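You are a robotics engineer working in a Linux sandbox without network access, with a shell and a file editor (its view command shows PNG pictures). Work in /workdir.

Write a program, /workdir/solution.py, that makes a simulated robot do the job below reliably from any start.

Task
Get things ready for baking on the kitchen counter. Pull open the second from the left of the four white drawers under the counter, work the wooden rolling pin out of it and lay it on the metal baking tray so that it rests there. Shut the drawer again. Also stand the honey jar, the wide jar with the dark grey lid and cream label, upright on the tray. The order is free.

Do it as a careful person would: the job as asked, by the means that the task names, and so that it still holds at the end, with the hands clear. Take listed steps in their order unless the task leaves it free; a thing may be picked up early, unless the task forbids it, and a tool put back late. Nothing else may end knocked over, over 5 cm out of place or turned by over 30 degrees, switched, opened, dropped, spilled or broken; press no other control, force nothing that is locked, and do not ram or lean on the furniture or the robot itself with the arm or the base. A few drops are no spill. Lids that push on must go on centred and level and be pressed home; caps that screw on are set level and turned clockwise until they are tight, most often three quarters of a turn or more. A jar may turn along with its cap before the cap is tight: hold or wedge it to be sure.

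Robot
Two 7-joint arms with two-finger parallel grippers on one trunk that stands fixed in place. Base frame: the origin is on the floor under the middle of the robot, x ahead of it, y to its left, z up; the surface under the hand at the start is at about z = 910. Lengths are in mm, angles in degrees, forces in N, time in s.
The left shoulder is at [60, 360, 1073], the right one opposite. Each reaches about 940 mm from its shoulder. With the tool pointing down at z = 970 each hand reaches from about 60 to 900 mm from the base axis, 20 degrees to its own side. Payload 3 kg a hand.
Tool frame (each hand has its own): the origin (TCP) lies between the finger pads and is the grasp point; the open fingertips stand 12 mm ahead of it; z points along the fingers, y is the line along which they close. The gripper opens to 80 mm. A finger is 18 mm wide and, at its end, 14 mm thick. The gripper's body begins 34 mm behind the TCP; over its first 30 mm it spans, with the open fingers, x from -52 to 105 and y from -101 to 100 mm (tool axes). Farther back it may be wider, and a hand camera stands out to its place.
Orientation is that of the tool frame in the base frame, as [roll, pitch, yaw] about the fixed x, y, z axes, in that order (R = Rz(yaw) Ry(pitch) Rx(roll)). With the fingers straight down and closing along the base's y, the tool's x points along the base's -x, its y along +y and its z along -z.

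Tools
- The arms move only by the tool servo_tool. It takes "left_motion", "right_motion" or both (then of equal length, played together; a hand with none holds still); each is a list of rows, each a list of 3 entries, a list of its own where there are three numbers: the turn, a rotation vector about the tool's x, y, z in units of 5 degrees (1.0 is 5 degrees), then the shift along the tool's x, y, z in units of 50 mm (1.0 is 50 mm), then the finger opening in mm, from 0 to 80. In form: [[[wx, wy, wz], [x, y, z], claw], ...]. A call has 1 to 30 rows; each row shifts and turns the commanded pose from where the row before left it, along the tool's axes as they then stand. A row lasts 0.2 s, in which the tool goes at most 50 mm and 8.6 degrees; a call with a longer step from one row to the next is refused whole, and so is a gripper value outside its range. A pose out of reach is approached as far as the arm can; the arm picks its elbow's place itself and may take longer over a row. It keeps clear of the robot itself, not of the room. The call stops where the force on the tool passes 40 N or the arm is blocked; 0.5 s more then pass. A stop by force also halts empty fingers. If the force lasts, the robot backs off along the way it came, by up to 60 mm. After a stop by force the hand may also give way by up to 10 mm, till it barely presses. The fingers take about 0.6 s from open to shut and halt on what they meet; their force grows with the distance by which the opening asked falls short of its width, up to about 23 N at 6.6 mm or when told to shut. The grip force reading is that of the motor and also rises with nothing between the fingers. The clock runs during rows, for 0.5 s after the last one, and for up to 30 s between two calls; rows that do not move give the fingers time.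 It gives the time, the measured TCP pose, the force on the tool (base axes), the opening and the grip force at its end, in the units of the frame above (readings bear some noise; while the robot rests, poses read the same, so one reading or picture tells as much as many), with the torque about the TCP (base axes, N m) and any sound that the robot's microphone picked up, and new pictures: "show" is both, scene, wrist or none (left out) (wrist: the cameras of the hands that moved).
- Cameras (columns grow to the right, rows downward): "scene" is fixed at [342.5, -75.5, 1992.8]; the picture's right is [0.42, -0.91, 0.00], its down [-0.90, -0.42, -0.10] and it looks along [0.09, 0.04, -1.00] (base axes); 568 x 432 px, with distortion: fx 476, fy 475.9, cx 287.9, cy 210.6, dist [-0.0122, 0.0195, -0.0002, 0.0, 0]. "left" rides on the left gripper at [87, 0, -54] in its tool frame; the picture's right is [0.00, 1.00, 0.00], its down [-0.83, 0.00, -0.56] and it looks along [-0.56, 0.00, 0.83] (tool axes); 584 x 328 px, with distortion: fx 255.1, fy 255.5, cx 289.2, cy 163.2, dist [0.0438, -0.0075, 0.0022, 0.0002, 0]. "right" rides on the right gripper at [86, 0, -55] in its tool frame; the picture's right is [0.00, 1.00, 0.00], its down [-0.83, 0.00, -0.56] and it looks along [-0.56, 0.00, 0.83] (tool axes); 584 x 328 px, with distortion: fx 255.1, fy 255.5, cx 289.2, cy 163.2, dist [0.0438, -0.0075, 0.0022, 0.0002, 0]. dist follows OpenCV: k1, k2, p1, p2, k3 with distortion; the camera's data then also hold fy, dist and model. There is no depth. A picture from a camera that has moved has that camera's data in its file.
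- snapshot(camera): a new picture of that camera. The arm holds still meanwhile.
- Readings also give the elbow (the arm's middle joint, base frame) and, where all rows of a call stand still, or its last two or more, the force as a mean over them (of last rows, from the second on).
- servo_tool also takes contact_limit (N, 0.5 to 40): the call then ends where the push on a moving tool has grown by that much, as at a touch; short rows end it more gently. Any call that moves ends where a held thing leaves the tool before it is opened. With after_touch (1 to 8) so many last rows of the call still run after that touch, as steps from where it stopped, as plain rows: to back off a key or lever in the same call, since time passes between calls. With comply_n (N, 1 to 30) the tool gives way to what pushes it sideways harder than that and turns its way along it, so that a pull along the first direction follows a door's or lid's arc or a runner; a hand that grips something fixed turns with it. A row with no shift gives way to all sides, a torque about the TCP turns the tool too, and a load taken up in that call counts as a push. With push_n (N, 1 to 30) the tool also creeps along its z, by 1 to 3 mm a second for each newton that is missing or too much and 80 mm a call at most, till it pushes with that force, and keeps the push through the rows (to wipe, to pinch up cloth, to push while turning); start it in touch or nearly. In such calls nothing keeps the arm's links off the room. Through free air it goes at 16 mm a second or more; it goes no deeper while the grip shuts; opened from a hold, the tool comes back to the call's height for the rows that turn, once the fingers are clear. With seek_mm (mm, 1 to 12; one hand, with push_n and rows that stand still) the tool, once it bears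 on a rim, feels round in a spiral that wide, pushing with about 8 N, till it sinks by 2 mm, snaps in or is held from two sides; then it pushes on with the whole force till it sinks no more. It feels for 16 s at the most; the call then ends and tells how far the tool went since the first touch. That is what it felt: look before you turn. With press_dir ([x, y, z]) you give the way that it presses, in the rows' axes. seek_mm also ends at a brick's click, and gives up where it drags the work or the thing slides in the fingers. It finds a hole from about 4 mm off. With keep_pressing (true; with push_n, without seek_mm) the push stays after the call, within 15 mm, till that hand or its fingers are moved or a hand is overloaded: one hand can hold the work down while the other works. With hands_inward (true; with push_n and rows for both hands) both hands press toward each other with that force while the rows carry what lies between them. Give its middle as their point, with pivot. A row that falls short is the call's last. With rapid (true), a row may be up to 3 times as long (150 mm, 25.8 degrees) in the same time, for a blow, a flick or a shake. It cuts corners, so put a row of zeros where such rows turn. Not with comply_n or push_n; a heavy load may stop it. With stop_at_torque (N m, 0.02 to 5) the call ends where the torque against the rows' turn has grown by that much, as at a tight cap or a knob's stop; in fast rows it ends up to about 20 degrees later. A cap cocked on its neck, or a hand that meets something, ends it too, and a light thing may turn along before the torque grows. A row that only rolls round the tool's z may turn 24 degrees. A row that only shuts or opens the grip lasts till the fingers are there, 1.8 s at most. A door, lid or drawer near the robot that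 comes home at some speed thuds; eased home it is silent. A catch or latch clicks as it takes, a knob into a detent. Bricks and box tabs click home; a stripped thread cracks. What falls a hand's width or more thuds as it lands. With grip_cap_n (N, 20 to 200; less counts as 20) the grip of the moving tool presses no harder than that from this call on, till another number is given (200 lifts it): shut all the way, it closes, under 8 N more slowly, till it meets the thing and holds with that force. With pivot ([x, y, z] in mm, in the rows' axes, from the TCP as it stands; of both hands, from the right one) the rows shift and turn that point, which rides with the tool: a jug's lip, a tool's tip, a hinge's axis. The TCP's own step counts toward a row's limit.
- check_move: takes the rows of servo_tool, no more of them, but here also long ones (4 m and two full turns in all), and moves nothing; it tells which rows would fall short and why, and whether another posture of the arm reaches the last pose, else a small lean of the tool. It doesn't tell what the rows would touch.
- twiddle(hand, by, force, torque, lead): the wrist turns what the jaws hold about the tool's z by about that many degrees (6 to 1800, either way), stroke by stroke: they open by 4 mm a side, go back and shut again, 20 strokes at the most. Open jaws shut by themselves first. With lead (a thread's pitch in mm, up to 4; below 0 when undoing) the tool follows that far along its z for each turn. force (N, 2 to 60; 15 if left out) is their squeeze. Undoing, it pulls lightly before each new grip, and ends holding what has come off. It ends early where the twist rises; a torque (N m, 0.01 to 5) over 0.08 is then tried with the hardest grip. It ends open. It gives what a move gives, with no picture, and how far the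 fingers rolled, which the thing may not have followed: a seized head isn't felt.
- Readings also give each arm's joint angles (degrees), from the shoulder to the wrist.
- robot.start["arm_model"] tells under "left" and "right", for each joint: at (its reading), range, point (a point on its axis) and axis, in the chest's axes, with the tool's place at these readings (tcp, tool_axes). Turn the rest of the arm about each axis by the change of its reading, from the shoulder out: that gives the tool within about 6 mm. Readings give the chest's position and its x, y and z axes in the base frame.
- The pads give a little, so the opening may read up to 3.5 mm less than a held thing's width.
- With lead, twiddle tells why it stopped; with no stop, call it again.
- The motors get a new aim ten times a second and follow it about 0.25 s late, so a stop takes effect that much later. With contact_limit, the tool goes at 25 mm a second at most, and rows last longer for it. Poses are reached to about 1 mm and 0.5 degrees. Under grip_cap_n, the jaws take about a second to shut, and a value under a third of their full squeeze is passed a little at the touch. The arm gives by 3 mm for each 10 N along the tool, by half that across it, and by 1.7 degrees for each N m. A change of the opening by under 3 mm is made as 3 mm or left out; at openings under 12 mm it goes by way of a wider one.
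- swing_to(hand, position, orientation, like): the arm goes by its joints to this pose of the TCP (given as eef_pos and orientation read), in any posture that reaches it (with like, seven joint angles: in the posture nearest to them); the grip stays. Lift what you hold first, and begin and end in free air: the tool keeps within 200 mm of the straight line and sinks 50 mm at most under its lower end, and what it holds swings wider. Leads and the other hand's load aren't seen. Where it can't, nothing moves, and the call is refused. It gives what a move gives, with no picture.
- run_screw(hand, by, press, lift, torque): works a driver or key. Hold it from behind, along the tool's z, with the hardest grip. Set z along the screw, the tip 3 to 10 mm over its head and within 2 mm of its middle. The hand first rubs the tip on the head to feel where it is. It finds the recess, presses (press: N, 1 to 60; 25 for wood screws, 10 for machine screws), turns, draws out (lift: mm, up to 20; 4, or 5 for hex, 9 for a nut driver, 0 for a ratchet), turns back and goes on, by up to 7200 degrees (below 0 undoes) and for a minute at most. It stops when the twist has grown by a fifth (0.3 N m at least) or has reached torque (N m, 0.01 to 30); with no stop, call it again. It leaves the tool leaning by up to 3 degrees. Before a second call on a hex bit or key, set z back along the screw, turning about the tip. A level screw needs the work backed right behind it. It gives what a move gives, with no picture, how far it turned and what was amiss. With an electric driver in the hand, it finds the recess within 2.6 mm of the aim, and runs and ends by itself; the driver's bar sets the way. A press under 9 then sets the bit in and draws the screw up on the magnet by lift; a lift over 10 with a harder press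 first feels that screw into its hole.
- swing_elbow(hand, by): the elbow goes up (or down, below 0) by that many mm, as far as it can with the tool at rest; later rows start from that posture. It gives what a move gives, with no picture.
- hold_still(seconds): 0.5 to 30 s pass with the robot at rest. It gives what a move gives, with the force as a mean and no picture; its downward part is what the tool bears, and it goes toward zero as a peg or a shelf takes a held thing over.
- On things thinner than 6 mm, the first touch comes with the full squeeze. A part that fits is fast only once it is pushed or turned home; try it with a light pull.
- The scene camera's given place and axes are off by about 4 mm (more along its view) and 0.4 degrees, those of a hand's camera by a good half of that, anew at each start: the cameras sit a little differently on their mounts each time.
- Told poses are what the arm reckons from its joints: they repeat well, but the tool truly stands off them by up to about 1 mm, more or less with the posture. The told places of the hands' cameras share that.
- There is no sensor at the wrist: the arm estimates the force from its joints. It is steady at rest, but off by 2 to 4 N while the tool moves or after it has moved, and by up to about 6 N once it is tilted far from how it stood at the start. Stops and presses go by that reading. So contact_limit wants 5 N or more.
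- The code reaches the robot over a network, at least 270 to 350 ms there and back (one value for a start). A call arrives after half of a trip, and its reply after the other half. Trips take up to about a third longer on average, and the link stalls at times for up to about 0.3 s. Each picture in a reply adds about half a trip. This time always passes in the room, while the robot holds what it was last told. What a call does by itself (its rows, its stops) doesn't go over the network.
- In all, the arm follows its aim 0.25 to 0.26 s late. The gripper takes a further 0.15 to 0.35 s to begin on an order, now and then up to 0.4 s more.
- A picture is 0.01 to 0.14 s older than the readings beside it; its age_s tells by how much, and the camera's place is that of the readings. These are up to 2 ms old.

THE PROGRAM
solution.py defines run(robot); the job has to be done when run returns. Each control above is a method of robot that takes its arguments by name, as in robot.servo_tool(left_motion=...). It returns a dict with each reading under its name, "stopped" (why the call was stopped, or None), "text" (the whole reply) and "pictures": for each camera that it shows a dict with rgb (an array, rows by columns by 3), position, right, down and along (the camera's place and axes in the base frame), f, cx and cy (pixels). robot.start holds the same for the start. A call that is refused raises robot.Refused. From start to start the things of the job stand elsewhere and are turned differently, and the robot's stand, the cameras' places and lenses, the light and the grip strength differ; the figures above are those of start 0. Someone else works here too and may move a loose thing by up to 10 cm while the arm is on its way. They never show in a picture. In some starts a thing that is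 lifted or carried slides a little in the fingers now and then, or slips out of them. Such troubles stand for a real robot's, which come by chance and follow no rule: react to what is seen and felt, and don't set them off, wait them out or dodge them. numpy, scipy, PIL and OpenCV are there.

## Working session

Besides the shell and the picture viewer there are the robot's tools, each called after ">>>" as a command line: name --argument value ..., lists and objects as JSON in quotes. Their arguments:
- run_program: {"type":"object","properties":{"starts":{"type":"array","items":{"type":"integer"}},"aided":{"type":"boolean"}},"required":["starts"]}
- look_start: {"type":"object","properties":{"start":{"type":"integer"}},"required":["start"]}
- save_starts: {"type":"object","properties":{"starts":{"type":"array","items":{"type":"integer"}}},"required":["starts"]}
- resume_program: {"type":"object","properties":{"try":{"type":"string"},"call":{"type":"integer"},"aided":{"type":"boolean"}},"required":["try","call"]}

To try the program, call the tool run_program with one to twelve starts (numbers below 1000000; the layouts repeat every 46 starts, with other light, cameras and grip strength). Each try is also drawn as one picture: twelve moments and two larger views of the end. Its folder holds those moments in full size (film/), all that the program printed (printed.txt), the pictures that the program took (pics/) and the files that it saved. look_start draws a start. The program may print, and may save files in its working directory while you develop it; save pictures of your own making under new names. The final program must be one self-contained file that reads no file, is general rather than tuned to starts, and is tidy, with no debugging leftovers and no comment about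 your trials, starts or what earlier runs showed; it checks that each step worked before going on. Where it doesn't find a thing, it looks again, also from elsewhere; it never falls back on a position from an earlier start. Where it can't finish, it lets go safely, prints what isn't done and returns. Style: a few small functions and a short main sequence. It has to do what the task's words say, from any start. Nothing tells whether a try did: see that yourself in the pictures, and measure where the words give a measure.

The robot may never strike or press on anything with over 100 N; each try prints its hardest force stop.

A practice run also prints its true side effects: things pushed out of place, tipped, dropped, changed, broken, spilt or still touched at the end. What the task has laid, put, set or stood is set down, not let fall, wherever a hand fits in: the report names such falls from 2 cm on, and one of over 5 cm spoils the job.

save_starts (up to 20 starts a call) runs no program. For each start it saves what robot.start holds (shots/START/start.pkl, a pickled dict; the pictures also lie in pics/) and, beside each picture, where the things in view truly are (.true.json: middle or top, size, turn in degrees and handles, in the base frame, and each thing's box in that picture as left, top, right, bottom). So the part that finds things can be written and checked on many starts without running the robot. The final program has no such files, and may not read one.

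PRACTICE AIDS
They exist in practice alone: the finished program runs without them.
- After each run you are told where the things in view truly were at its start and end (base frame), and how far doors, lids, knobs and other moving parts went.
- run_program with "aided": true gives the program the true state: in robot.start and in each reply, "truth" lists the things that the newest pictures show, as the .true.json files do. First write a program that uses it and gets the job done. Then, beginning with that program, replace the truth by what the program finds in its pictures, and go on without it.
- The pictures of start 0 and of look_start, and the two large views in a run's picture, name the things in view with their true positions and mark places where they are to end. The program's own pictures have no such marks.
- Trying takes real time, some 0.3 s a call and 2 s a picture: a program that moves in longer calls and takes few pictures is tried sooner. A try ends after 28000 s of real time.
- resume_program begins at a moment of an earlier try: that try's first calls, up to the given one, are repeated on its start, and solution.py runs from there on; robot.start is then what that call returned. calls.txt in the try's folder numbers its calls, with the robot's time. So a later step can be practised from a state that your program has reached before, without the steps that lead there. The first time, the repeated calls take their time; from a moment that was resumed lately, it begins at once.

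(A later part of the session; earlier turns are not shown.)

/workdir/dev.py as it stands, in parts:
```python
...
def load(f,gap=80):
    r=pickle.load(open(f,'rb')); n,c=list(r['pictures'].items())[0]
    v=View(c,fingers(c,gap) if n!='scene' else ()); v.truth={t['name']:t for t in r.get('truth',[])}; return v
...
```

```bash
cd /workdir && cp p1.py p1_031.py && cp p2.py p2_031.py && cp p3.py p3_031.py && cat p1.py p2.py p3.py | grep -v "^ *note(" > solution.py && python - <<'E'
import ast, re, builtins, collections
src=open('/workdir/solution.py').read(); tree=ast.parse(src)
loads=collections.Counter(n.id for n in ast.walk(tree) if isinstance(n,ast.Name) and isinstance(n.ctx,ast.Load))
attrs=collections.Counter(n.attr for n in ast.walk(tree) if isinstance(n,ast.Attribute) and isinstance(n.ctx,ast.Load))
defined=set(dir(builtins))
for n in ast.walk(tree):
    if isinstance(n,(ast.FunctionDef,ast.ClassDef)):
        defined.add(n.name)
        if not loads[n.name] and not attrs[n.name] and not n.name.startswith('__'): print('unused def',n.name)
    if isinstance(n,ast.Name) and isinstance(n.ctx,ast.Store): defined.add(n.id)
    if isinstance(n,ast.arg): defined.add(n.arg)
    if isinstance(n,ast.alias): defined.add(n.asname or n.name)
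    if isinstance(n,ast.ExceptHandler) and n.name: defined.add(n.name)
print('undefined',set(loads)-defined)
for n in tree.body:
    if isinstance(n,ast.Assign):
        for t in ast.walk(n.targets[0]):
            if isinstance(t,ast.Name) and not loads[t.id]: print('unused const',t.id)
for f in ast.walk(tree):
    if isinstance(f,ast.FunctionDef):
        st={n.id for n in ast.walk(f) if isinstance(n,ast.Name) and isinstance(n.ctx,ast.Store)}|{a.arg for a in ast.walk(f.args) if isinstance(a,ast.arg)}
        ld={n.id for n in ast.walk(f) if isinstance(n,ast.Name) and isinstance(n.ctx,ast.Load)}
        if st-ld-{'_','self'}: print('unused local',f.name,st-ld-{'_','self'})
print(len(src.split('\n')),'lines; longest function',max((f.end_lineno-f.lineno+1,f.name) for f in ast.walk(tree) if isinstance(f,ast.FunctionDef)))
print([l for l in src.split('\n') if re.search(r'open\(|truth|note|trial|start \d|import ',l)])
print([l.strip() for l in src.split('\n') if '#' in l])
E
python -c "import solution"; tail -32 solution.py
```

```text
unused def run
undefined set()
1000 lines; longest function (31, 'pick_up_pin')
['import itertools', 'import cv2', 'import numpy as np', 'from scipy.spatial.transform import Rotation']
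['# Sizes of the furniture and of the things.', '# ---------------------------------------------------------------- geometry', '# ---------------------------------------------------------------- seeing', '# ---------------------------------------------------------------- moving', '# ---------------------------------------------------------------- the kitchen', '# ---------------------------------------------------------------- the jar', '# ---------------------------------------------------------------- the drawer', '# ---------------------------------------------------------------- the pin', '# ---------------------------------------------------------------- the sequence']
    """Look over the counter once more, and name what is not as it should be."""
    pin = pin_on_tray(kitchen, survey(kitchen))
    faults = {'the jar does not stand on the tray': not kitchen.jar_is_on_tray(),
              'the rolling pin does not lie on the tray': pin is None,
              'the drawer is not shut': kitchen.opening > SHUT_WITHIN}
    if any(faults.values()):
        raise Trouble(', '.join(fault for fault, found in faults.items() if found))


def attempt(kitchen, step, tries):
    """Try a step till it works, and tell whether it did; the hands end clear."""
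    for kitchen.failures in range(tries):
        try:
            step(kitchen)
            return True
        except (Trouble, kitchen.robot.Refused) as trouble:
            print(f'{step.__name__}: {trouble}')
        finally:
            clear_hands(kitchen)
    return False


def run(robot):
    kitchen = Kitchen(robot)
    if attempt(kitchen, locate_cabinet, 2):
        attempt(kitchen, stand_jar, 6)
    if kitchen.tray is None:
        print('Not done: nothing was moved.')
        return
    if attempt(kitchen, open_drawer, 3) and attempt(kitchen, lay_pin, 6):
        attempt(kitchen, shut_drawer, 3)
    print('Done.' if attempt(kitchen, check_result, 2) else 'Not done: see above.')
```

>>> run_program --starts '[36,37,38,39,40,41,42,43,44,45]' --aided false

```text
start 36: the program ran to its end; ended at 295 s after 150 calls; force stops 0; side effects: none; picture: runs/032_start36/film.png
truly, at the start (base frame, mm): second counter drawer middle [625.0, -395.0, 731.0], slid to 0.0 (shut 0.0, open 370.0); baking tray middle [490.0, -442.0, 922.0], turned 160.0 degrees; jar of honey middle [497.0, -761.0, 962.0], turned 160.0 degrees; cumin jar middle [637.0, -679.0, 955.0], turned -120.0 degrees; bottle of soy sauce middle [601.0, -827.0, 1027.0], turned -120.0 degrees; bottle of vanilla essence middle [707.0, -636.0, 965.0], turned -120.0 degrees; jar of instant coffee middle [679.0, -749.0, 972.0], turned -120.0 degrees; rice cooker lid middle [318.0, -940.0, 1135.0], turned -135.0 degrees; rice cooker lever middle [192.0, -845.0, 974.0], slid to -0.0 (shut 0.0, open 16.0); rice cooker pot middle [318.0, -940.0, 1033.0], turned -135.0 degrees; bottle of chilli sauce middle [743.0, -728.0, 985.0], turned -120.0 degrees; rice cooker middle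 [314.0, -937.0, 1005.0], turned -127.0 degrees
truly, at the end (base frame, mm): second counter drawer middle [406.0, -176.0, 731.0], slid to 309.5 (shut 0.0, open 370.0); rolling pin middle [425.0, -198.0, 724.0], turned -135.0 degrees; baking tray middle [491.0, -444.0, 922.0], turned 160.0 degrees; jar of honey middle [561.0, -527.0, 966.0], turned -144.0 degrees; rice cooker lid middle [318.0, -940.0, 1135.0], turned -135.0 degrees; rice cooker lever middle [192.0, -845.0, 974.0], slid to -0.0 (shut 0.0, open 16.0)
truly, parts that move: second counter drawer slides from 0 (shut) to 370 (open) mm: 0 at the start, 0 to 309.5 on the way, 309.5 at the end; rice cooker lever slides from 0 (shut) to 16 (open) mm: -0 at the start, -0 to -0 on the way, -0 at the end; left sliding window slides from 0 (shut) to 800 (open) mm: 0 at the start, 0 to 0 on the way, 0 at the end; third counter drawer slides from 0 (shut) to 370 (open) mm: 0 at the start, 0 to 0 on the way, 0 at the end; fourth counter drawer slides from 0 (shut) to 370 (open) mm: 0 at the start, 0 to 0 on the way, 0 at the end; first counter drawer slides from 0 (shut) to 370 (open) mm: 0 at the start, 0 to 0 on the way, 0 at the end; second counter door turns from 0 (shut) to 100 (open) degrees: 0 at the start, 0 to 0 on the way, 0 at the end
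lay_pin: the right arm was stopped short
lay_pin: the right arm was stopped short
lay_pin: the right arm was stopped short
lay_pin: the right arm was stopped short
lay_pin: the right arm was stopped short
lay_pin: the right arm was stopped short
check_result: the rolling pin does not lie on the tray, the drawer is not shut
check_result: the rolling pin does not lie on the tray, the drawer is not shut
Not done: see above.

start 37: the program ran to its end; ended at 256 s after 104 calls; force stops 0; side effects: none; picture: runs/032_start37/film.png
truly, at the start (base frame, mm): second counter drawer middle [821.0, 162.0, 731.0], slid to 0.0 (shut 0.0, open 370.0); baking tray middle [782.0, 6.0, 922.0], turned -87.0 degrees; jar of honey middle [954.0, -187.0, 962.0], turned -17.0 degrees; rice cooker lever middle [833.0, -462.0, 974.0], slid to -0.0 (shut 0.0, open 16.0); rice cooker lid middle [990.0, -440.0, 1135.0], turned -90.0 degrees
truly, at the end (base frame, mm): second counter drawer middle [821.0, 162.0, 731.0], slid to 0.3 (shut 0.0, open 370.0); rolling pin middle [734.0, 13.0, 946.0], turned -177.0 degrees; baking tray middle [782.0, 6.0, 922.0], turned -87.0 degrees; jar of honey middle [839.0, -83.0, 966.0], turned 24.0 degrees
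truly, parts that move: second counter drawer slides from 0 (shut) to 370 (open) mm: 0 at the start, 0 to 359.7 on the way, 0.3 at the end; rice cooker lever slides from 0 (shut) to 16 (open) mm: -0 at the start, -0 to -0 on the way, -0 at the end; third counter drawer slides from 0 (shut) to 370 (open) mm: 0 at the start, 0 to 0 on the way, 0 at the end; fourth counter drawer slides from 0 (shut) to 370 (open) mm: 0 at the start, 0 to 0 on the way, 0 at the end; first counter drawer slides from 0 (shut) to 370 (open) mm: 0 at the start, 0 to 0 on the way, 0 at the end; second counter door turns from 0 (shut) to 100 (open) degrees: 0 at the start, 0 to 0 on the way, 0 at the end
Done.

start 38: the program ran to its end; ended at 537 s after 297 calls; force stops 0; side effects: none; picture: runs/032_start38/film.png
truly, at the start (base frame, mm): second counter drawer middle [771.0, 212.0, 731.0], slid to 0.0 (shut 0.0, open 370.0); baking tray middle [723.0, -2.0, 922.0], turned -107.0 degrees; jar of honey middle [940.0, -75.0, 962.0], turned -93.0 degrees; rice cooker lever middle [783.0, -412.0, 974.0], slid to -0.0 (shut 0.0, open 16.0); rice cooker lid middle [940.0, -390.0, 1135.0], turned -90.0 degrees; rice cooker pot middle [940.0, -390.0, 1033.0], turned -90.0 degrees; rice cooker middle [934.0, -391.0, 1005.0], turned -82.0 degrees
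truly, at the end (base frame, mm): second counter drawer middle [771.0, 212.0, 731.0], slid to 0.0 (shut 0.0, open 370.0); rolling pin middle [678.0, 17.0, 946.0], turned 163.0 degrees; baking tray middle [723.0, -2.0, 922.0], turned -107.0 degrees; jar of honey middle [979.0, -140.0, 962.0], turned -98.0 degrees
truly, parts that move: second counter drawer slides from 0 (shut) to 370 (open) mm: 0 at the start, 0 to 356.8 on the way, 0 at the end; rice cooker lever slides from 0 (shut) to 16 (open) mm: -0 at the start, -0 to -0 on the way, -0 at the end; first counter drawer slides from 0 (shut) to 370 (open) mm: 0 at the start, 0 to 0 on the way, 0 at the end; third counter drawer slides from 0 (shut) to 370 (open) mm: 0 at the start, 0 to 0 on the way, 0 at the end; second counter door turns from 0 (shut) to 100 (open) degrees: 0 at the start, 0 to 0 on the way, 0 at the end
stand_jar: the jar was moved
stand_jar: the right arm was stopped short
stand_jar: the right arm was stopped short
stand_jar: the right arm was stopped short
stand_jar: the right arm was stopped short
stand_jar: the right arm was stopped short
check_result: the jar does not stand on the tray
check_result: the jar does not stand on the tray
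Not done: see above.

start 39: the program ran to its end; ended at 421 s after 184 calls; force stops 0; side effects: none; picture: runs/032_start39/film.png
truly, at the start (base frame, mm): second counter drawer middle [771.0, 212.0, 731.0], slid to 0.0 (shut 0.0, open 370.0); baking tray middle [737.0, 71.0, 922.0], turned 25.0 degrees; jar of honey middle [928.0, -154.0, 962.0], turned -10.0 degrees
truly, at the end (base frame, mm): second counter drawer middle [771.0, 212.0, 731.0], slid to 0.0 (shut 0.0, open 370.0); rolling pin middle [715.0, 107.0, 946.0], turned -66.0 degrees; baking tray middle [737.0, 71.0, 922.0], turned 25.0 degrees; jar of honey middle [848.0, 63.0, 966.0], turned 23.0 degrees
truly, parts that move: second counter drawer slides from 0 (shut) to 370 (open) mm: 0 at the start, 0 to 359.2 on the way, 0 at the end; rice cooker lever slides from 0 (shut) to 16 (open) mm: -0 at the start, -0 to -0 on the way, -0 at the end; third counter drawer slides from 0 (shut) to 370 (open) mm: 0 at the start, 0 to 0 on the way, 0 at the end; first counter drawer slides from 0 (shut) to 370 (open) mm: 0 at the start, 0 to 0 on the way, 0 at the end; second counter door turns from 0 (shut) to 100 (open) degrees: 0 at the start, 0 to 0 on the way, 0 at the end
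stand_jar: the right arm was stopped short
stand_jar: the jar is not where it was
lay_pin: the pin did not come out of the drawer
Done.

start 40: the program ran to its end; ended at 267 s after 118 calls; force stops 0; side effects: none; picture: runs/032_start40/film.png
truly, at the start (base frame, mm): second counter drawer middle [721.0, 212.0, 731.0], slid to 0.0 (shut 0.0, open 370.0); baking tray middle [620.0, 84.0, 922.0], turned -91.0 degrees; jar of honey middle [827.0, -63.0, 962.0], turned -67.0 degrees; rice cooker lever middle [733.0, -412.0, 974.0], slid to -0.0 (shut 0.0, open 16.0); rice cooker lid middle [890.0, -390.0, 1135.0], turned -90.0 degrees; rice cooker pot middle [890.0, -390.0, 1033.0], turned -90.0 degrees; rice cooker middle [884.0, -391.0, 1005.0], turned -82.0 degrees; cumin jar middle [930.0, 20.0, 955.0], turned -75.0 degrees
truly, at the end (base frame, mm): second counter drawer middle [721.0, 212.0, 731.0], slid to 0.2 (shut 0.0, open 370.0); rolling pin middle [578.0, 98.0, 946.0], turned 179.0 degrees; baking tray middle [620.0, 84.0, 922.0], turned -91.0 degrees; jar of honey middle [674.0, -10.0, 966.0], turned -51.0 degrees
truly, parts that move: second counter drawer slides from 0 (shut) to 370 (open) mm: 0 at the start, 0 to 362.3 on the way, 0.2 at the end; rice cooker lever slides from 0 (shut) to 16 (open) mm: -0 at the start, -0 to -0 on the way, -0 at the end; first counter drawer slides from 0 (shut) to 370 (open) mm: 0 at the start, 0 to 0 on the way, 0 at the end; third counter drawer slides from 0 (shut) to 370 (open) mm: 0 at the start, 0 to 0 on the way, 0 at the end; second counter door turns from 0 (shut) to 100 (open) degrees: 0 at the start, 0 to 0 on the way, 0 at the end
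Done.

start 41: the program ran to its end; ended at 265 s after 117 calls; force stops 0; side effects: none; picture: runs/032_start41/film.png
truly, at the start (base frame, mm): second counter drawer middle [660.0, -359.0, 731.0], slid to 0.0 (shut 0.0, open 370.0); baking tray middle [553.0, -404.0, 922.0], turned 126.0 degrees; jar of honey middle [549.0, -697.0, 962.0], turned 104.0 degrees; cumin jar middle [672.0, -643.0, 955.0], turned -120.0 degrees; bottle of vanilla essence middle [743.0, -601.0, 965.0], turned -120.0 degrees; bottle of soy sauce middle [637.0, -792.0, 1027.0], turned -120.0 degrees; jar of instant coffee middle [714.0, -714.0, 972.0], turned -120.0 degrees; rice cooker lid middle [354.0, -905.0, 1135.0], turned -135.0 degrees
truly, at the end (base frame, mm): second counter drawer middle [660.0, -359.0, 731.0], slid to 0.0 (shut 0.0, open 370.0); rolling pin middle [587.0, -372.0, 946.0], turned 36.0 degrees; baking tray middle [553.0, -404.0, 922.0], turned 126.0 degrees; jar of honey middle [566.0, -508.0, 966.0], turned 122.0 degrees; rice cooker lid middle [354.0, -905.0, 1135.0], turned -135.0 degrees; rice cooker lever middle [227.0, -810.0, 974.0], slid to -0.0 (shut 0.0, open 16.0)
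truly, parts that move: second counter drawer slides from 0 (shut) to 370 (open) mm: 0 at the start, 0 to 357 on the way, 0 at the end; rice cooker lever slides from 0 (shut) to 16 (open) mm: -0 at the start, -0 to -0 on the way, -0 at the end; third counter drawer slides from 0 (shut) to 370 (open) mm: 0 at the start, 0 to 0 on the way, 0 at the end; fourth counter drawer slides from 0 (shut) to 370 (open) mm: 0 at the start, 0 to 0 on the way, 0 at the end; first counter drawer slides from 0 (shut) to 370 (open) mm: 0 at the start, 0 to 0 on the way, 0 at the end; second counter door turns from 0 (shut) to 100 (open) degrees: 0 at the start, 0 to 0 on the way, 0 at the end
Done.

start 42: the program ran to its end; ended at 244 s after 102 calls; force stops 0; side effects: none; picture: runs/032_start42/film.png
truly, at the start (base frame, mm): second counter drawer middle [671.0, 13.0, 731.0], slid to 0.0 (shut 0.0, open 370.0); baking tray middle [634.0, -101.0, 922.0], turned -169.0 degrees; jar of honey middle [851.0, -348.0, 962.0], turned -178.0 degrees; rice cooker lever middle [683.0, -612.0, 974.0], slid to -0.0 (shut 0.0, open 16.0); jug of lemonade middle [943.0, 140.0, 995.0], turned 110.0 degrees; rice cooker lid middle [840.0, -590.0, 1135.0], turned -90.0 degrees; first counter drawer middle [671.0, 326.0, 731.0], slid to 0.0 (shut 0.0, open 370.0)
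truly, at the end (base frame, mm): second counter drawer middle [671.0, 13.0, 731.0], slid to 0.2 (shut 0.0, open 370.0); rolling pin middle [617.0, -64.0, 946.0], turned -78.0 degrees; baking tray middle [634.0, -101.0, 922.0], turned -169.0 degrees; jar of honey middle [734.0, -139.0, 966.0], turned -125.0 degrees
truly, parts that move: second counter drawer slides from 0 (shut) to 370 (open) mm: 0 at the start, 0 to 325.2 on the way, 0.2 at the end; rice cooker lever slides from 0 (shut) to 16 (open) mm: -0 at the start, -0 to -0 on the way, -0 at the end; first counter drawer slides from 0 (shut) to 370 (open) mm: 0 at the start, 0 to 0 on the way, 0 at the end; third counter drawer slides from 0 (shut) to 370 (open) mm: 0 at the start, 0 to 0 on the way, 0 at the end; fourth counter drawer slides from 0 (shut) to 370 (open) mm: 0 at the start, 0 to 0 on the way, 0 at the end; second counter door turns from 0 (shut) to 100 (open) degrees: 0 at the start, 0 to 0 on the way, 0 at the end
Done.

start 43: the program ran to its end; ended at 336 s after 154 calls; force stops 0; side effects: none; picture: runs/032_start43/film.png
truly, at the start (base frame, mm): second counter drawer middle [721.0, 212.0, 731.0], slid to 0.0 (shut 0.0, open 370.0); baking tray middle [660.0, 51.0, 922.0], turned 121.0 degrees; jar of honey middle [914.0, -148.0, 962.0], turned -22.0 degrees
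truly, at the end (base frame, mm): second counter drawer middle [721.0, 212.0, 731.0], slid to 0.0 (shut 0.0, open 370.0); rolling pin middle [624.0, 24.0, 946.0], turned 31.0 degrees; baking tray middle [660.0, 51.0, 922.0], turned 121.0 degrees; jar of honey middle [754.0, -6.0, 966.0], turned 41.0 degrees
truly, parts that move: second counter drawer slides from 0 (shut) to 370 (open) mm: 0 at the start, 0 to 356.8 on the way, 0 at the end; rice cooker lever slides from 0 (shut) to 16 (open) mm: -0 at the start, -0 to -0 on the way, -0 at the end; first counter drawer slides from 0 (shut) to 370 (open) mm: 0 at the start, 0 to 0 on the way, 0 at the end; third counter drawer slides from 0 (shut) to 370 (open) mm: 0 at the start, 0 to 0 on the way, 0 at the end; second counter door turns from 0 (shut) to 100 (open) degrees: 0 at the start, 0 to 0 on the way, 0 at the end
stand_jar: the right arm was stopped short
Done.

start 44: the program ran to its end; ended at 267 s after 119 calls; force stops 0; side effects: none; picture: runs/032_start44/film.png
truly, at the start (base frame, mm): second counter drawer middle [671.0, 212.0, 731.0], slid to 0.0 (shut 0.0, open 370.0); baking tray middle [600.0, 64.0, 922.0], turned 93.0 degrees; jar of honey middle [822.0, -89.0, 962.0], turned 83.0 degrees; rice cooker lever middle [683.0, -412.0, 974.0], slid to -0.0 (shut 0.0, open 16.0); rice cooker lid middle [840.0, -390.0, 1135.0], turned -90.0 degrees; rice cooker pot middle [840.0, -390.0, 1033.0], turned -90.0 degrees; rice cooker middle [834.0, -391.0, 1005.0], turned -82.0 degrees
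truly, at the end (base frame, mm): rolling pin middle [553.0, 73.0, 946.0], turned -177.0 degrees; baking tray middle [600.0, 64.0, 922.0], turned 93.0 degrees; jar of honey middle [659.0, -26.0, 966.0], turned 93.0 degrees
truly, parts that move: second counter drawer slides from 0 (shut) to 370 (open) mm: 0 at the start, 0 to 320.4 on the way, -0 at the end; rice cooker lever slides from 0 (shut) to 16 (open) mm: -0 at the start, -0 to -0 on the way, -0 at the end; third counter drawer slides from 0 (shut) to 370 (open) mm: 0 at the start, 0 to 0 on the way, 0 at the end; first counter drawer slides from 0 (shut) to 370 (open) mm: 0 at the start, 0 to 0 on the way, 0 at the end; second counter door turns from 0 (shut) to 100 (open) degrees: 0 at the start, 0 to 0 on the way, 0 at the end
Done.

start 45: the program ran to its end; ended at 257 s after 113 calls; force stops 0; side effects: none; picture: runs/032_start45/film.png
truly, at the start (base frame, mm): second counter drawer middle [771.0, 13.0, 731.0], slid to 0.0 (shut 0.0, open 370.0); baking tray middle [780.0, -81.0, 922.0], turned 92.0 degrees; jar of honey middle [968.0, -320.0, 962.0], turned 18.0 degrees
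truly, at the end (base frame, mm): second counter drawer middle [771.0, 13.0, 731.0], slid to 0.0 (shut 0.0, open 370.0); rolling pin middle [735.0, -71.0, 946.0], turned 2.0 degrees; baking tray middle [780.0, -81.0, 922.0], turned 92.0 degrees; jar of honey middle [837.0, -168.0, 966.0], turned 59.0 degrees
truly, parts that move: second counter drawer slides from 0 (shut) to 370 (open) mm: 0 at the start, 0 to 361 on the way, 0 at the end; rice cooker lever slides from 0 (shut) to 16 (open) mm: -0 at the start, -0 to -0 on the way, -0 at the end; third counter drawer slides from 0 (shut) to 370 (open) mm: 0 at the start, 0 to 0 on the way, 0 at the end; first counter drawer slides from 0 (shut) to 370 (open) mm: 0 at the start, 0 to 0 on the way, 0 at the end; second counter door turns from 0 (shut) to 100 (open) degrees: 0 at the start, 0 to 0 on the way, 0 at the end
Done.
```

```bash
cd /workdir && cp solution.py sol_032.py && sed -n 52,82p runs/032_start36/calls.txt | cut -c1-220; ls runs/032_start36/film runs/032_start38/film
```

```text
52 118.2 s snapshot
53 120.2 s servo_tool
54 122.3 s servo_tool
55 125.0 s swing_to
56 125.4 s check_move
57 125.7 s check_move
58 129.6 s servo_tool
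59 129.9 s check_move
60 132.8 s servo_tool
61 133.2 s snapshot
62 134.8 s servo_tool
63 135.2 s snapshot
64 138.5 s servo_tool
65 140.2 s servo_tool
66 143.4 s servo_tool
67 146.1 s swing_to
68 149.3 s swing_to
69 149.7 s check_move
70 150.1 s check_move
71 154.7 s servo_tool
72 155.1 s check_move
73 158.1 s servo_tool
74 158.5 s snapshot
75 160.1 s servo_tool
76 160.6 s snapshot
77 163.7 s servo_tool
78 165.5 s servo_tool
79 168.8 s servo_tool
80 171.5 s swing_to
81 174.0 s swing_to
82 174.4 s check_move
runs/032_start36/film:
00_0s.png
01_20s.png
02_37s.png
03_60s.png
04_81s.png
05_99s.png
06_130s.png
07_155s.png
08_184s.png
09_217s.png
10_259s.png
11_295s.png

runs/032_start38/film:
00_0s.png
01_21s.png
02_48s.png
03_75s.png
04_101s.png
05_131s.png
06_172s.png
07_216s.png
08_273s.png
09_345s.png
10_435s.png
11_537s.png
```

View /workdir/runs/032_start36/film.png

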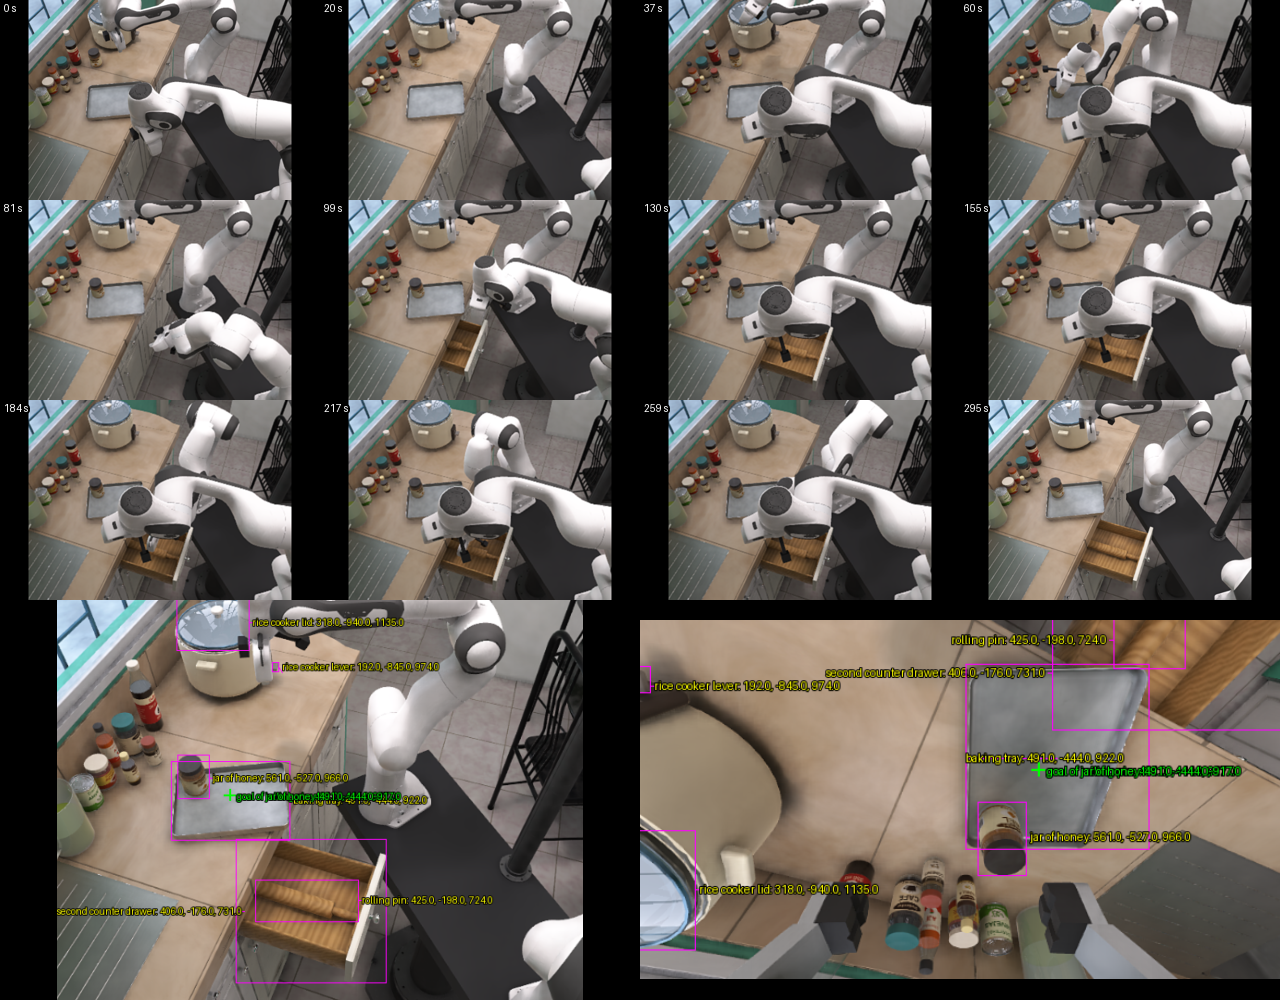

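```bash
cd /workdir && cat p1.py p2.py p3.py shim.py > solution.py
```

```text
(no output)
```

>>> run_program --starts '[36,38]' --aided true

```text
start 36: the program ran to its end; ended at 389 s after 178 calls; force stops 0; side effects: honey broken; honey was dropped, not set down; jar of honey was let fall 6090 cm into its place; picture: runs/033_start36/film.png
truly, at the start (base frame, mm): second counter drawer middle [625.0, -395.0, 731.0], slid to 0.0 (shut 0.0, open 370.0); baking tray middle [490.0, -442.0, 922.0], turned 160.0 degrees; jar of honey middle [497.0, -761.0, 962.0], turned 160.0 degrees; cumin jar middle [637.0, -679.0, 955.0], turned -120.0 degrees; bottle of soy sauce middle [601.0, -827.0, 1027.0], turned -120.0 degrees; bottle of vanilla essence middle [707.0, -636.0, 965.0], turned -120.0 degrees; jar of instant coffee middle [679.0, -749.0, 972.0], turned -120.0 degrees; rice cooker lid middle [318.0, -940.0, 1135.0], turned -135.0 degrees; rice cooker lever middle [192.0, -845.0, 974.0], slid to -0.0 (shut 0.0, open 16.0); rice cooker pot middle [318.0, -940.0, 1033.0], turned -135.0 degrees; bottle of chilli sauce middle [743.0, -728.0, 985.0], turned -120.0 degrees; rice cooker middle [314.0, -937.0, 1005.0], turned -127.0 degrees
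truly, at the end (base frame, mm): second counter drawer middle [625.0, -395.0, 731.0], slid to 0.0 (shut 0.0, open 370.0); rolling pin middle [499.0, -401.0, 946.0], turned -110.0 degrees; baking tray middle [493.0, -450.0, 922.0], turned 167.0 degrees; jar of honey middle [-5473.0, -12568.0, -59962.0], turned 173.0 degrees; rice cooker lid middle [318.0, -940.0, 1135.0], turned -135.0 degrees; rice cooker lever middle [192.0, -845.0, 974.0], slid to -0.0 (shut 0.0, open 16.0)
truly, parts that move: second counter drawer slides from 0 (shut) to 370 (open) mm: 0 at the start, 0 to 309.7 on the way, 0 at the end; rice cooker lever slides from 0 (shut) to 16 (open) mm: -0 at the start, -0 to -0 on the way, -0 at the end; left sliding window slides from 0 (shut) to 800 (open) mm: 0 at the start, 0 to 0 on the way, 0 at the end; third counter drawer slides from 0 (shut) to 370 (open) mm: 0 at the start, 0 to 0 on the way, 0 at the end; fourth counter drawer slides from 0 (shut) to 370 (open) mm: 0 at the start, 0 to 0 on the way, 0 at the end; first counter drawer slides from 0 (shut) to 370 (open) mm: 0 at the start, 0 to 0 on the way, 0 at the end; second counter door turns from 0 (shut) to 100 (open) degrees: 0 at the start, 0 to 0 on the way, 0 at the end
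lay_pin: the right arm was stopped short
lay_pin: the right arm was stopped short
lay_pin: the right arm was stopped short
lay_pin: the right arm was stopped short
check_result: the jar does not stand on the tray
check_result: the jar does not stand on the tray
Not done: see above.

start 38: the program ran to its end; ended at 278 s after 117 calls; force stops 0; side effects: none; picture: runs/033_start38/film.png
truly, at the start (base frame, mm): second counter drawer middle [771.0, 212.0, 731.0], slid to 0.0 (shut 0.0, open 370.0); baking tray middle [723.0, -2.0, 922.0], turned -107.0 degrees; jar of honey middle [940.0, -75.0, 962.0], turned -93.0 degrees; rice cooker lever middle [783.0, -412.0, 974.0], slid to -0.0 (shut 0.0, open 16.0); rice cooker lid middle [940.0, -390.0, 1135.0], turned -90.0 degrees; rice cooker pot middle [940.0, -390.0, 1033.0], turned -90.0 degrees; rice cooker middle [934.0, -391.0, 1005.0], turned -82.0 degrees
truly, at the end (base frame, mm): second counter drawer middle [771.0, 212.0, 731.0], slid to 0.3 (shut 0.0, open 370.0); rolling pin middle [673.0, 1.0, 946.0], turned -17.0 degrees; baking tray middle [723.0, -2.0, 922.0], turned -107.0 degrees; jar of honey middle [796.0, 67.0, 966.0], turned -81.0 degrees
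truly, parts that move: second counter drawer slides from 0 (shut) to 370 (open) mm: 0 at the start, 0 to 356.2 on the way, 0.3 at the end; rice cooker lever slides from 0 (shut) to 16 (open) mm: -0 at the start, -0 to -0 on the way, -0 at the end; first counter drawer slides from 0 (shut) to 370 (open) mm: 0 at the start, 0 to 0 on the way, 0 at the end; third counter drawer slides from 0 (shut) to 370 (open) mm: 0 at the start, 0 to 0 on the way, 0 at the end; second counter door turns from 0 (shut) to 100 (open) degrees: 0 at the start, 0 to 0 on the way, 0 at the end
Done.
```

```bash
cd /workdir && python lg.py 033_start36 48 70 | cut -c1-190; grep "^(6[0-9]," runs/033_start36/state.txt | head -1; grep -E "^\((6[0-6])," runs/033_start36/joints.txt; echo; python lg.py 033_start38 16 66 | grep -v -E "park|aim|survey|withdraw" | cut -c1-190
```

```text
48 L slide_by_edge 115 [412 -178 848] [180 0 135] F [-1 2 1] gap 0
49 L slide_by_edge 117 [409 -178 815] [180 0 135] F [-2 -2 2] gap 0
50 L slide_by_edge 121 [298 -66 815] [-180 0 134] F [1 -4 0] gap 0
51 L slide_by_edge 123 [309 -79 930] [180 0 135] F [-2 -1 2] gap 0
52 snap L slide_by_edge (drawer [406 -176 731] 310) (pin [425 -198 724] -135 [701 747]) (tray [490 -442 922] 160 0) (jar [559 -527 966] -145 0)
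  # opening 307.0 0.98
53 L withdraw 125 [309 -79 1019] [180 0 135] F [0 1 1] gap 0
54 L withdraw 127 [309 -78 1201] [180 0 135] F [-2 -1 1] gap 0
55 swing L [park] 131 [331 520 1250] [180 0 -160] F [-1 0 1] gap 0
56 check L pin_plan row 9 10 (row 9: the arm is stretched; 57 mm and 0°; no clear posture reaches the last pose from here)
58 L aim 136 [534 24 1327] [180 18 84] F [0 0 1] gap 0
  # pin plan R 0.0
60 R see_pin_in_drawer 139 [381 -152 1000] [-180 -10 135] F [1 -1 -2] gap 66
61 snap R see_pin_in_drawer
62 R see_pin_in_drawer 141 [384 -150 890] [179 0 135] F [0 -2 -1] gap 66
63 snap R see_pin_in_drawer
  # pin 231.2 -5.28 724.0 0.0 0.0 0.86
64 R take_pin 144 [422 -198 758] [-178 8 135] F [1 -1 -2] gap 66
65 R take_pin 146 [422 -197 756] [-178 8 135] F [0 -1 -3] gap 66 stopped in row 3 (R hand): the arm was blocked
lay_pin: the R arm was stopped short
66 R withdraw 147 [422 -198 801] [-178 8 135] F [0 -1 -2] gap 66
67 R withdraw 151 [404 -179 1140] [-180 0 135] F [1 -1 -2] gap 66
68 swing R [park] 153 [330 -520 1250] [180 0 160] F [0 0 -1] gap 66
69 swing L [park] 156 [330 520 1250] [-180 0 -160] F [0 -1 0] gap 0
70 check L pin_plan row 9 10 (row 9: the arm is stretched; 56 mm and 0°; no clear posture reaches the last pose from here)
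(60, {'cabinet': [477.64860182448353, -247.83437851742042, -45.25], 'tray': [488.3583556516236, -444.0225761514927, -20.29], 'jar': [557.171473968561, -524.2821915465042], 'pin': None, 'cooker': [324.45454655693703, -926.3767523089796], 'opening': 306.25851339349754, 'pin_taken': False, 'failures': 0}, [66.0, 0.0])
(60, 'right', [-12.9, -28.3, 41.8, 150.6, 32.1, 59.7, 51.3])
(62, 'right', [-22.3, -12.8, 59.6, 158.3, 23.7, 29.7, 61.1])
(64, 'right', [7.0, 21.9, 10.7, 148.9, -57.3, 14.5, 118.4])
(65, 'right', [8.0, 22.4, 9.7, 148.6, -57.8, 14.1, 119.0])
(66, 'right', [2.3, 13.2, 17.5, 152.9, -43.7, 17.8, 106.8])

  # tray 0.93
  # jar 0.96
  # cooker 0.48
19 swing R [pick_jar] 40 [765 -130 1220] [-180 -58 18] F [-1 1 -2] gap 80
20 snap R follow_jar
  # jar 0.99
  # heading 17.88 17.88 58.0 17.25
22 R pick_jar 44 [877 -98 1050] [180 -58 18] F [-2 -1 -2] gap 80
23 snap R follow_jar
  # jar 0.99
24 R pick_jar 48 [938 -77 1003] [180 -58 18] F [-1 1 -1] gap 80
25 R [g pick_jar] 50 [938 -77 1003] [180 -58 18] F [0 1 -1] gap 68
26 R pick_jar 53 [871 -98 1047] [-180 -58 18] F [1 2 -6] gap 68
  # heading 30.02 30.02 58.0 182.95
28 R put_jar 57 [795 63 1046] [180 -58 30] F [-2 1 -4] gap 68
29 snap L tray_has_moved (jar [797 65 1006] -81 0)
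  # tray 0.48 0.47
30 R set_down 63 [794 66 1007] [180 -58 30] F [0 1 -4] gap 68 stopped in row 23 (R hand): touch
31 R [g put_jar] 65 [794 66 1007] [180 -58 30] F [1 2 -1] gap 80
32 R put_jar 67 [741 34 1050] [180 -58 30] F [-1 1 -3] gap 80
33 snap R follow_jar (jar [796 67 966] -81 0)
  # jar 0.92
  # knob R 30.0
39 R slide_by_knob 85 [484 231 797] [-144 43 -153] F [0 1 -1] gap 56
40 snap R slide_by_knob
  # front 5.76 -0.5 0.0 2.33
41 R slide_by_knob 91 [571 208 760] [-133 48 -141] F [-2 1 -2] gap 56
42 R [g slide_by_knob] 92 [570 211 758] [-133 48 -141] F [2 12 -3] gap 25
43 R slide_by_knob 96 [428 211 758] [-142 36 -156] F [2 20 -9] gap 25
44 R [g slide_by_knob] 98 [428 212 758] [-142 36 -156] F [1 2 -2] gap 57
45 R slide_by_knob 100 [426 224 802] [-149 32 -162] F [2 0 -2] gap 57
46 R slide_by_knob 102 [425 208 1140] [-180 0 -180] F [3 1 2] gap 57
  # edge R 0.0
49 R slide_by_edge 112 [498 207 847] [-180 0 -180] F [1 0 2] gap 0
50 R slide_by_edge 114 [496 208 814] [180 0 -179] F [2 1 4] gap 0
51 R slide_by_edge 119 [262 207 814] [180 0 -180] F [4 0 0] gap 0
52 R slide_by_edge 121 [280 207 930] [-180 0 -180] F [2 1 1] gap 0
53 snap R slide_by_edge (drawer [415 212 731] 356) (pin [499 179 724] -68 [695 753])
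  # opening 358.63 0.95
  # pin plan R 0.0
60 R see_pin_in_drawer 138 [381 207 999] [-180 -10 -180] F [2 0 1] gap 66
61 snap R see_pin_in_drawer
62 R see_pin_in_drawer 140 [384 208 889] [180 0 -180] F [1 1 2] gap 66
63 snap R see_pin_in_drawer
  # pin 283.8 -32.28 724.0 21.0 0.0 0.95
64 R rake_pin 144 [482 182 768] [-165 8 -156] F [1 1 1] gap 54
65 R rake_pin 148 [484 174 736] [-165 8 -157] F [1 1 2] gap 54
66 R rake_pin 151 [485 209 734] [-180 8 -159] F [1 0 2] gap 54
```

```bash
cd /workdir && python lg.py 033_start36 70 140 | grep -v -E "park|aim|check|withdraw|# pin plan" | cut -c1-190; cat kin.py; python - <<'E'
import pickle,glob
r=pickle.load(open(sorted(glob.glob('/workdir/shots/*/start.pkl'))[0],'rb'))
print(r['arm_model']['right'])
E
```

```text
74 R see_pin_in_drawer 165 [380 -152 998] [-179 -10 134] F [2 -2 0] gap 66
75 snap R see_pin_in_drawer (drawer [406 -176 731] 310) (pin [425 -198 724] -135 [701 747]) (tray [490 -442 922] 160 0) (jar [559 -526 966] -145 0)
76 R see_pin_in_drawer 167 [383 -151 890] [180 0 135] F [1 -1 -1] gap 66
77 snap R see_pin_in_drawer
  # pin 232.5 -5.28 724.0 0.0 0.0 0.82
78 R take_pin 170 [423 -198 759] [-178 8 135] F [0 0 0] gap 66
79 R take_pin 172 [424 -198 757] [-178 8 135] F [1 0 -1] gap 66 stopped in row 3 (R hand): the arm was blocked
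lay_pin: the R arm was stopped short
88 R see_pin_in_drawer 192 [383 -152 999] [-180 -10 134] F [0 0 -1] gap 66
89 snap R see_pin_in_drawer
90 R see_pin_in_drawer 194 [382 -150 890] [-180 0 135] F [1 -2 -2] gap 66
91 snap R see_pin_in_drawer
  # pin 232.4 -5.28 724.0 0.0 0.0 0.85
92 R take_pin 198 [422 -199 759] [-178 8 135] F [-1 -1 -2] gap 66
93 R take_pin 199 [423 -198 758] [-178 8 135] F [0 -1 -2] gap 66 stopped in row 3 (R hand): the arm was blocked
lay_pin: the R arm was stopped short
102 R see_pin_in_drawer 220 [382 -149 1000] [180 -10 135] F [1 -1 1] gap 66
103 snap R see_pin_in_drawer (jar [559 -527 966] -145 0)
104 R see_pin_in_drawer 222 [382 -151 891] [-180 0 135] F [1 0 -1] gap 66
105 snap R see_pin_in_drawer
  # pin 232.4 -6.0 724.0 0.0 0.0 0.85
106 R take_pin 225 [423 -200 758] [-178 8 135] F [1 0 -1] gap 66
107 R take_pin 228 [423 -195 737] [-178 8 136] F [0 -1 -2] gap 66 stopped in row 9 (R hand): the arm was blocked
lay_pin: the R arm was stopped short
116 R see_pin_in_drawer 246 [380 -152 998] [-180 -10 135] F [2 0 -2] gap 66
117 snap R see_pin_in_drawer (tray [491 -441 922] 164 0) (jar [-5473 -12568 -59962] 173 44)
118 R see_pin_in_drawer 249 [383 -151 890] [180 0 135] F [1 -1 -1] gap 66
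119 snap R see_pin_in_drawer
  # pin 231.3 -5.28 724.0 0.0 0.0 0.85
120 R take_pin 253 [422 -197 760] [-178 8 135] F [1 -1 -1] gap 66
121 R take_pin 256 [421 -199 726] [-178 8 135] F [1 0 -1] gap 66
122 R [g take_pin] 258 [421 -198 727] [-178 8 135] F [1 0 -1] gap 45
123 R take_pin 259 [429 -198 726] [-180 8 135] F [0 -1 -6] gap 45
124 R draw_pin_out 266 [473 -153 805] [180 4 135] F [0 -2 -6] gap 45
125 R draw_pin_out 272 [392 -70 844] [180 -4 135] F [1 -1 -5] gap 45
126 R draw_pin_out 274 [385 -63 846] [-180 -4 135] F [0 0 -5] gap 45
127 R draw_pin_out 276 [385 -64 993] [180 8 135] F [-1 -1 -5] gap 45
128 R lay_pin 281 [497 -400 990] [-180 8 160] F [0 -1 -5] gap 45
129 snap L tray_has_moved (pin [499 -401 978] -111 [950 1007]) (tray [493 -450 922] 167 0)
  # tray 0.32 0.23
130 R set_down 287 [496 -400 958] [180 8 160] F [0 -1 -5] gap 45 stopped in row 20 (R hand): touch
131 R [g lay_pin] 288 [496 -400 958] [180 8 160] F [0 0 -2] gap 58
132 R lay_pin 290 [496 -400 997] [180 8 160] F [0 0 -2] gap 58
135 snap L lay_pin (pin [499 -401 946] -110 [920 972])
136 snap R lay_pin
  # pin on tray 1.2 39.0 942.0 0.0 0.0 0.76
  # edge L 0.0
140 L slide_by_edge 307 [259 -29 852] [-180 0 135] F [-1 0 3] gap 0
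import numpy as np, pickle
from scipy.spatial.transform import Rotation as Rot
from devlib import tool
AM=pickle.load(open('/workdir/shots/0/start.pkl','rb'))['arm_model']
def rot(a,t):
    a=a/np.linalg.norm(a);K=np.array([[0,-a[2],a[1]],[a[2],0,-a[0]],[-a[1],a[0],0]]);return np.eye(3)+np.sin(t)*K+(1-np.cos(t))*K@K
def fk(h,q):
    m=AM[h];R=np.eye(3);t=np.array([0,0,1073.]);P=[];A=[]
    for i in range(7):
        p=np.array(m['point'][i]);a=np.array(m['axis'][i])
        P.append(R@p+t);A.append(R@a)
        Q=rot(a,np.radians(q[i]-m['at'][i]));t=t+R@(p-Q@p);R=R@Q
    return R@np.array(m['tcp'])+t,R@np.array(m['tool_axes']).T,np.array(P),np.array(A)
def ik(h,p,R,q0,fix=None,it=60):
    q=np.array(q0,float);lo,hi=np.array(AM[h]['range']).T
    for _ in range(it):
        t,S,P,A=fk(h,q)
        e=np.r_[p-t,200*Rot.from_matrix(R@S.T).as_rotvec()]
        if np.linalg.norm(e)<0.3: return q
        J=np.r_[np.cross(A,t-P).T,200*A.T]
        if fix is not None: J[:,fix]=0
        d=np.degrees(J.T@np.linalg.solve(J@J.T+100*np.eye(6),e))
        q=np.clip(q+d*min(1,20/np.abs(d).max()),lo,hi)
    return None
def margin(h,q):
    lo,hi=np.array(AM[h]['range']).T
    return np.minimum(q-lo,hi-q).min()
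def sols(h,p,R,n=30,seed=0):
    rng=np.random.default_rng(seed);lo,hi=np.array(AM[h]['range']).T;out=[]
    for _ in range(n):
        q=ik(h,np.array(p,float),R,lo+(hi-lo)*(0.15+0.7*rng.random(7)))
        if q is not None: out.append(q)
    return out
if __name__=='__main__':
    np.set_printoptions(precision=0,suppress=True,linewidth=150)
    print(fk('right',[-77.2, -83.4, 122.0, 107.9, 12.0, -3.9, 79.4])[::2])
    for name,k,yaw in [('a',(468,163),0),('b',(468,13),0),('c',(518,212),0),('d',(605,128),45),('e',(517,-287),-45)]:
        u=np.array([np.cos(np.radians(yaw)),np.sin(np.radians(yaw)),0])
        for h in ('left','right'):
            for s in (0,140):
                S=sols(h,np.r_[k,760]-u*s,tool(yaw,55),40)
                S.sort(key=lambda q:-margin(h,q))
                print(name,h,s,len(S))
                for q in S[:2]:
                    P=fk(h,q)[2];print('     ',q,round(margin(h,q)),'el',P[3],'wr',P[4])
{'at': [10.45, -3.44, 4.85, 96.89, 0.32, 86.52, 15.26], 'range': [[-164.0, 164.0], [-99.0, 99.0], [-164.0, 164.0], [6.0, 174.0], [-164.0, 164.0], [-33.0, 179.0], [-209.0, 119.0]], 'point': [[60.0, -360.0, 0.0], [60.0, -360.0, 0.0], [41.3, -363.4, 315.4], [120.8, -341.7, 320.4], [495.2, -239.0, 379.6], [495.2, -239.0, 379.6], [580.1, -215.7, 272.6]], 'axis': [[0.0, 0.0, 1.0], [-0.1814, 0.9834, 0.0], [-0.0591, -0.0109, 0.9982], [-0.2638, 0.9646, -0.0051], [0.9629, 0.263, -0.0603], [-0.2635, 0.9647, 0.0006], [0.0003, 0.0007, -1.0]], 'slides': [False, False, False, False, False, False, False], 'tcp': [580.2, -215.6, 172.6], 'tool_axes': [[-1.0, -0.0004, -0.0003], [-0.0004, 1.0, 0.0007], [0.0003, 0.0007, -1.0]]}
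```

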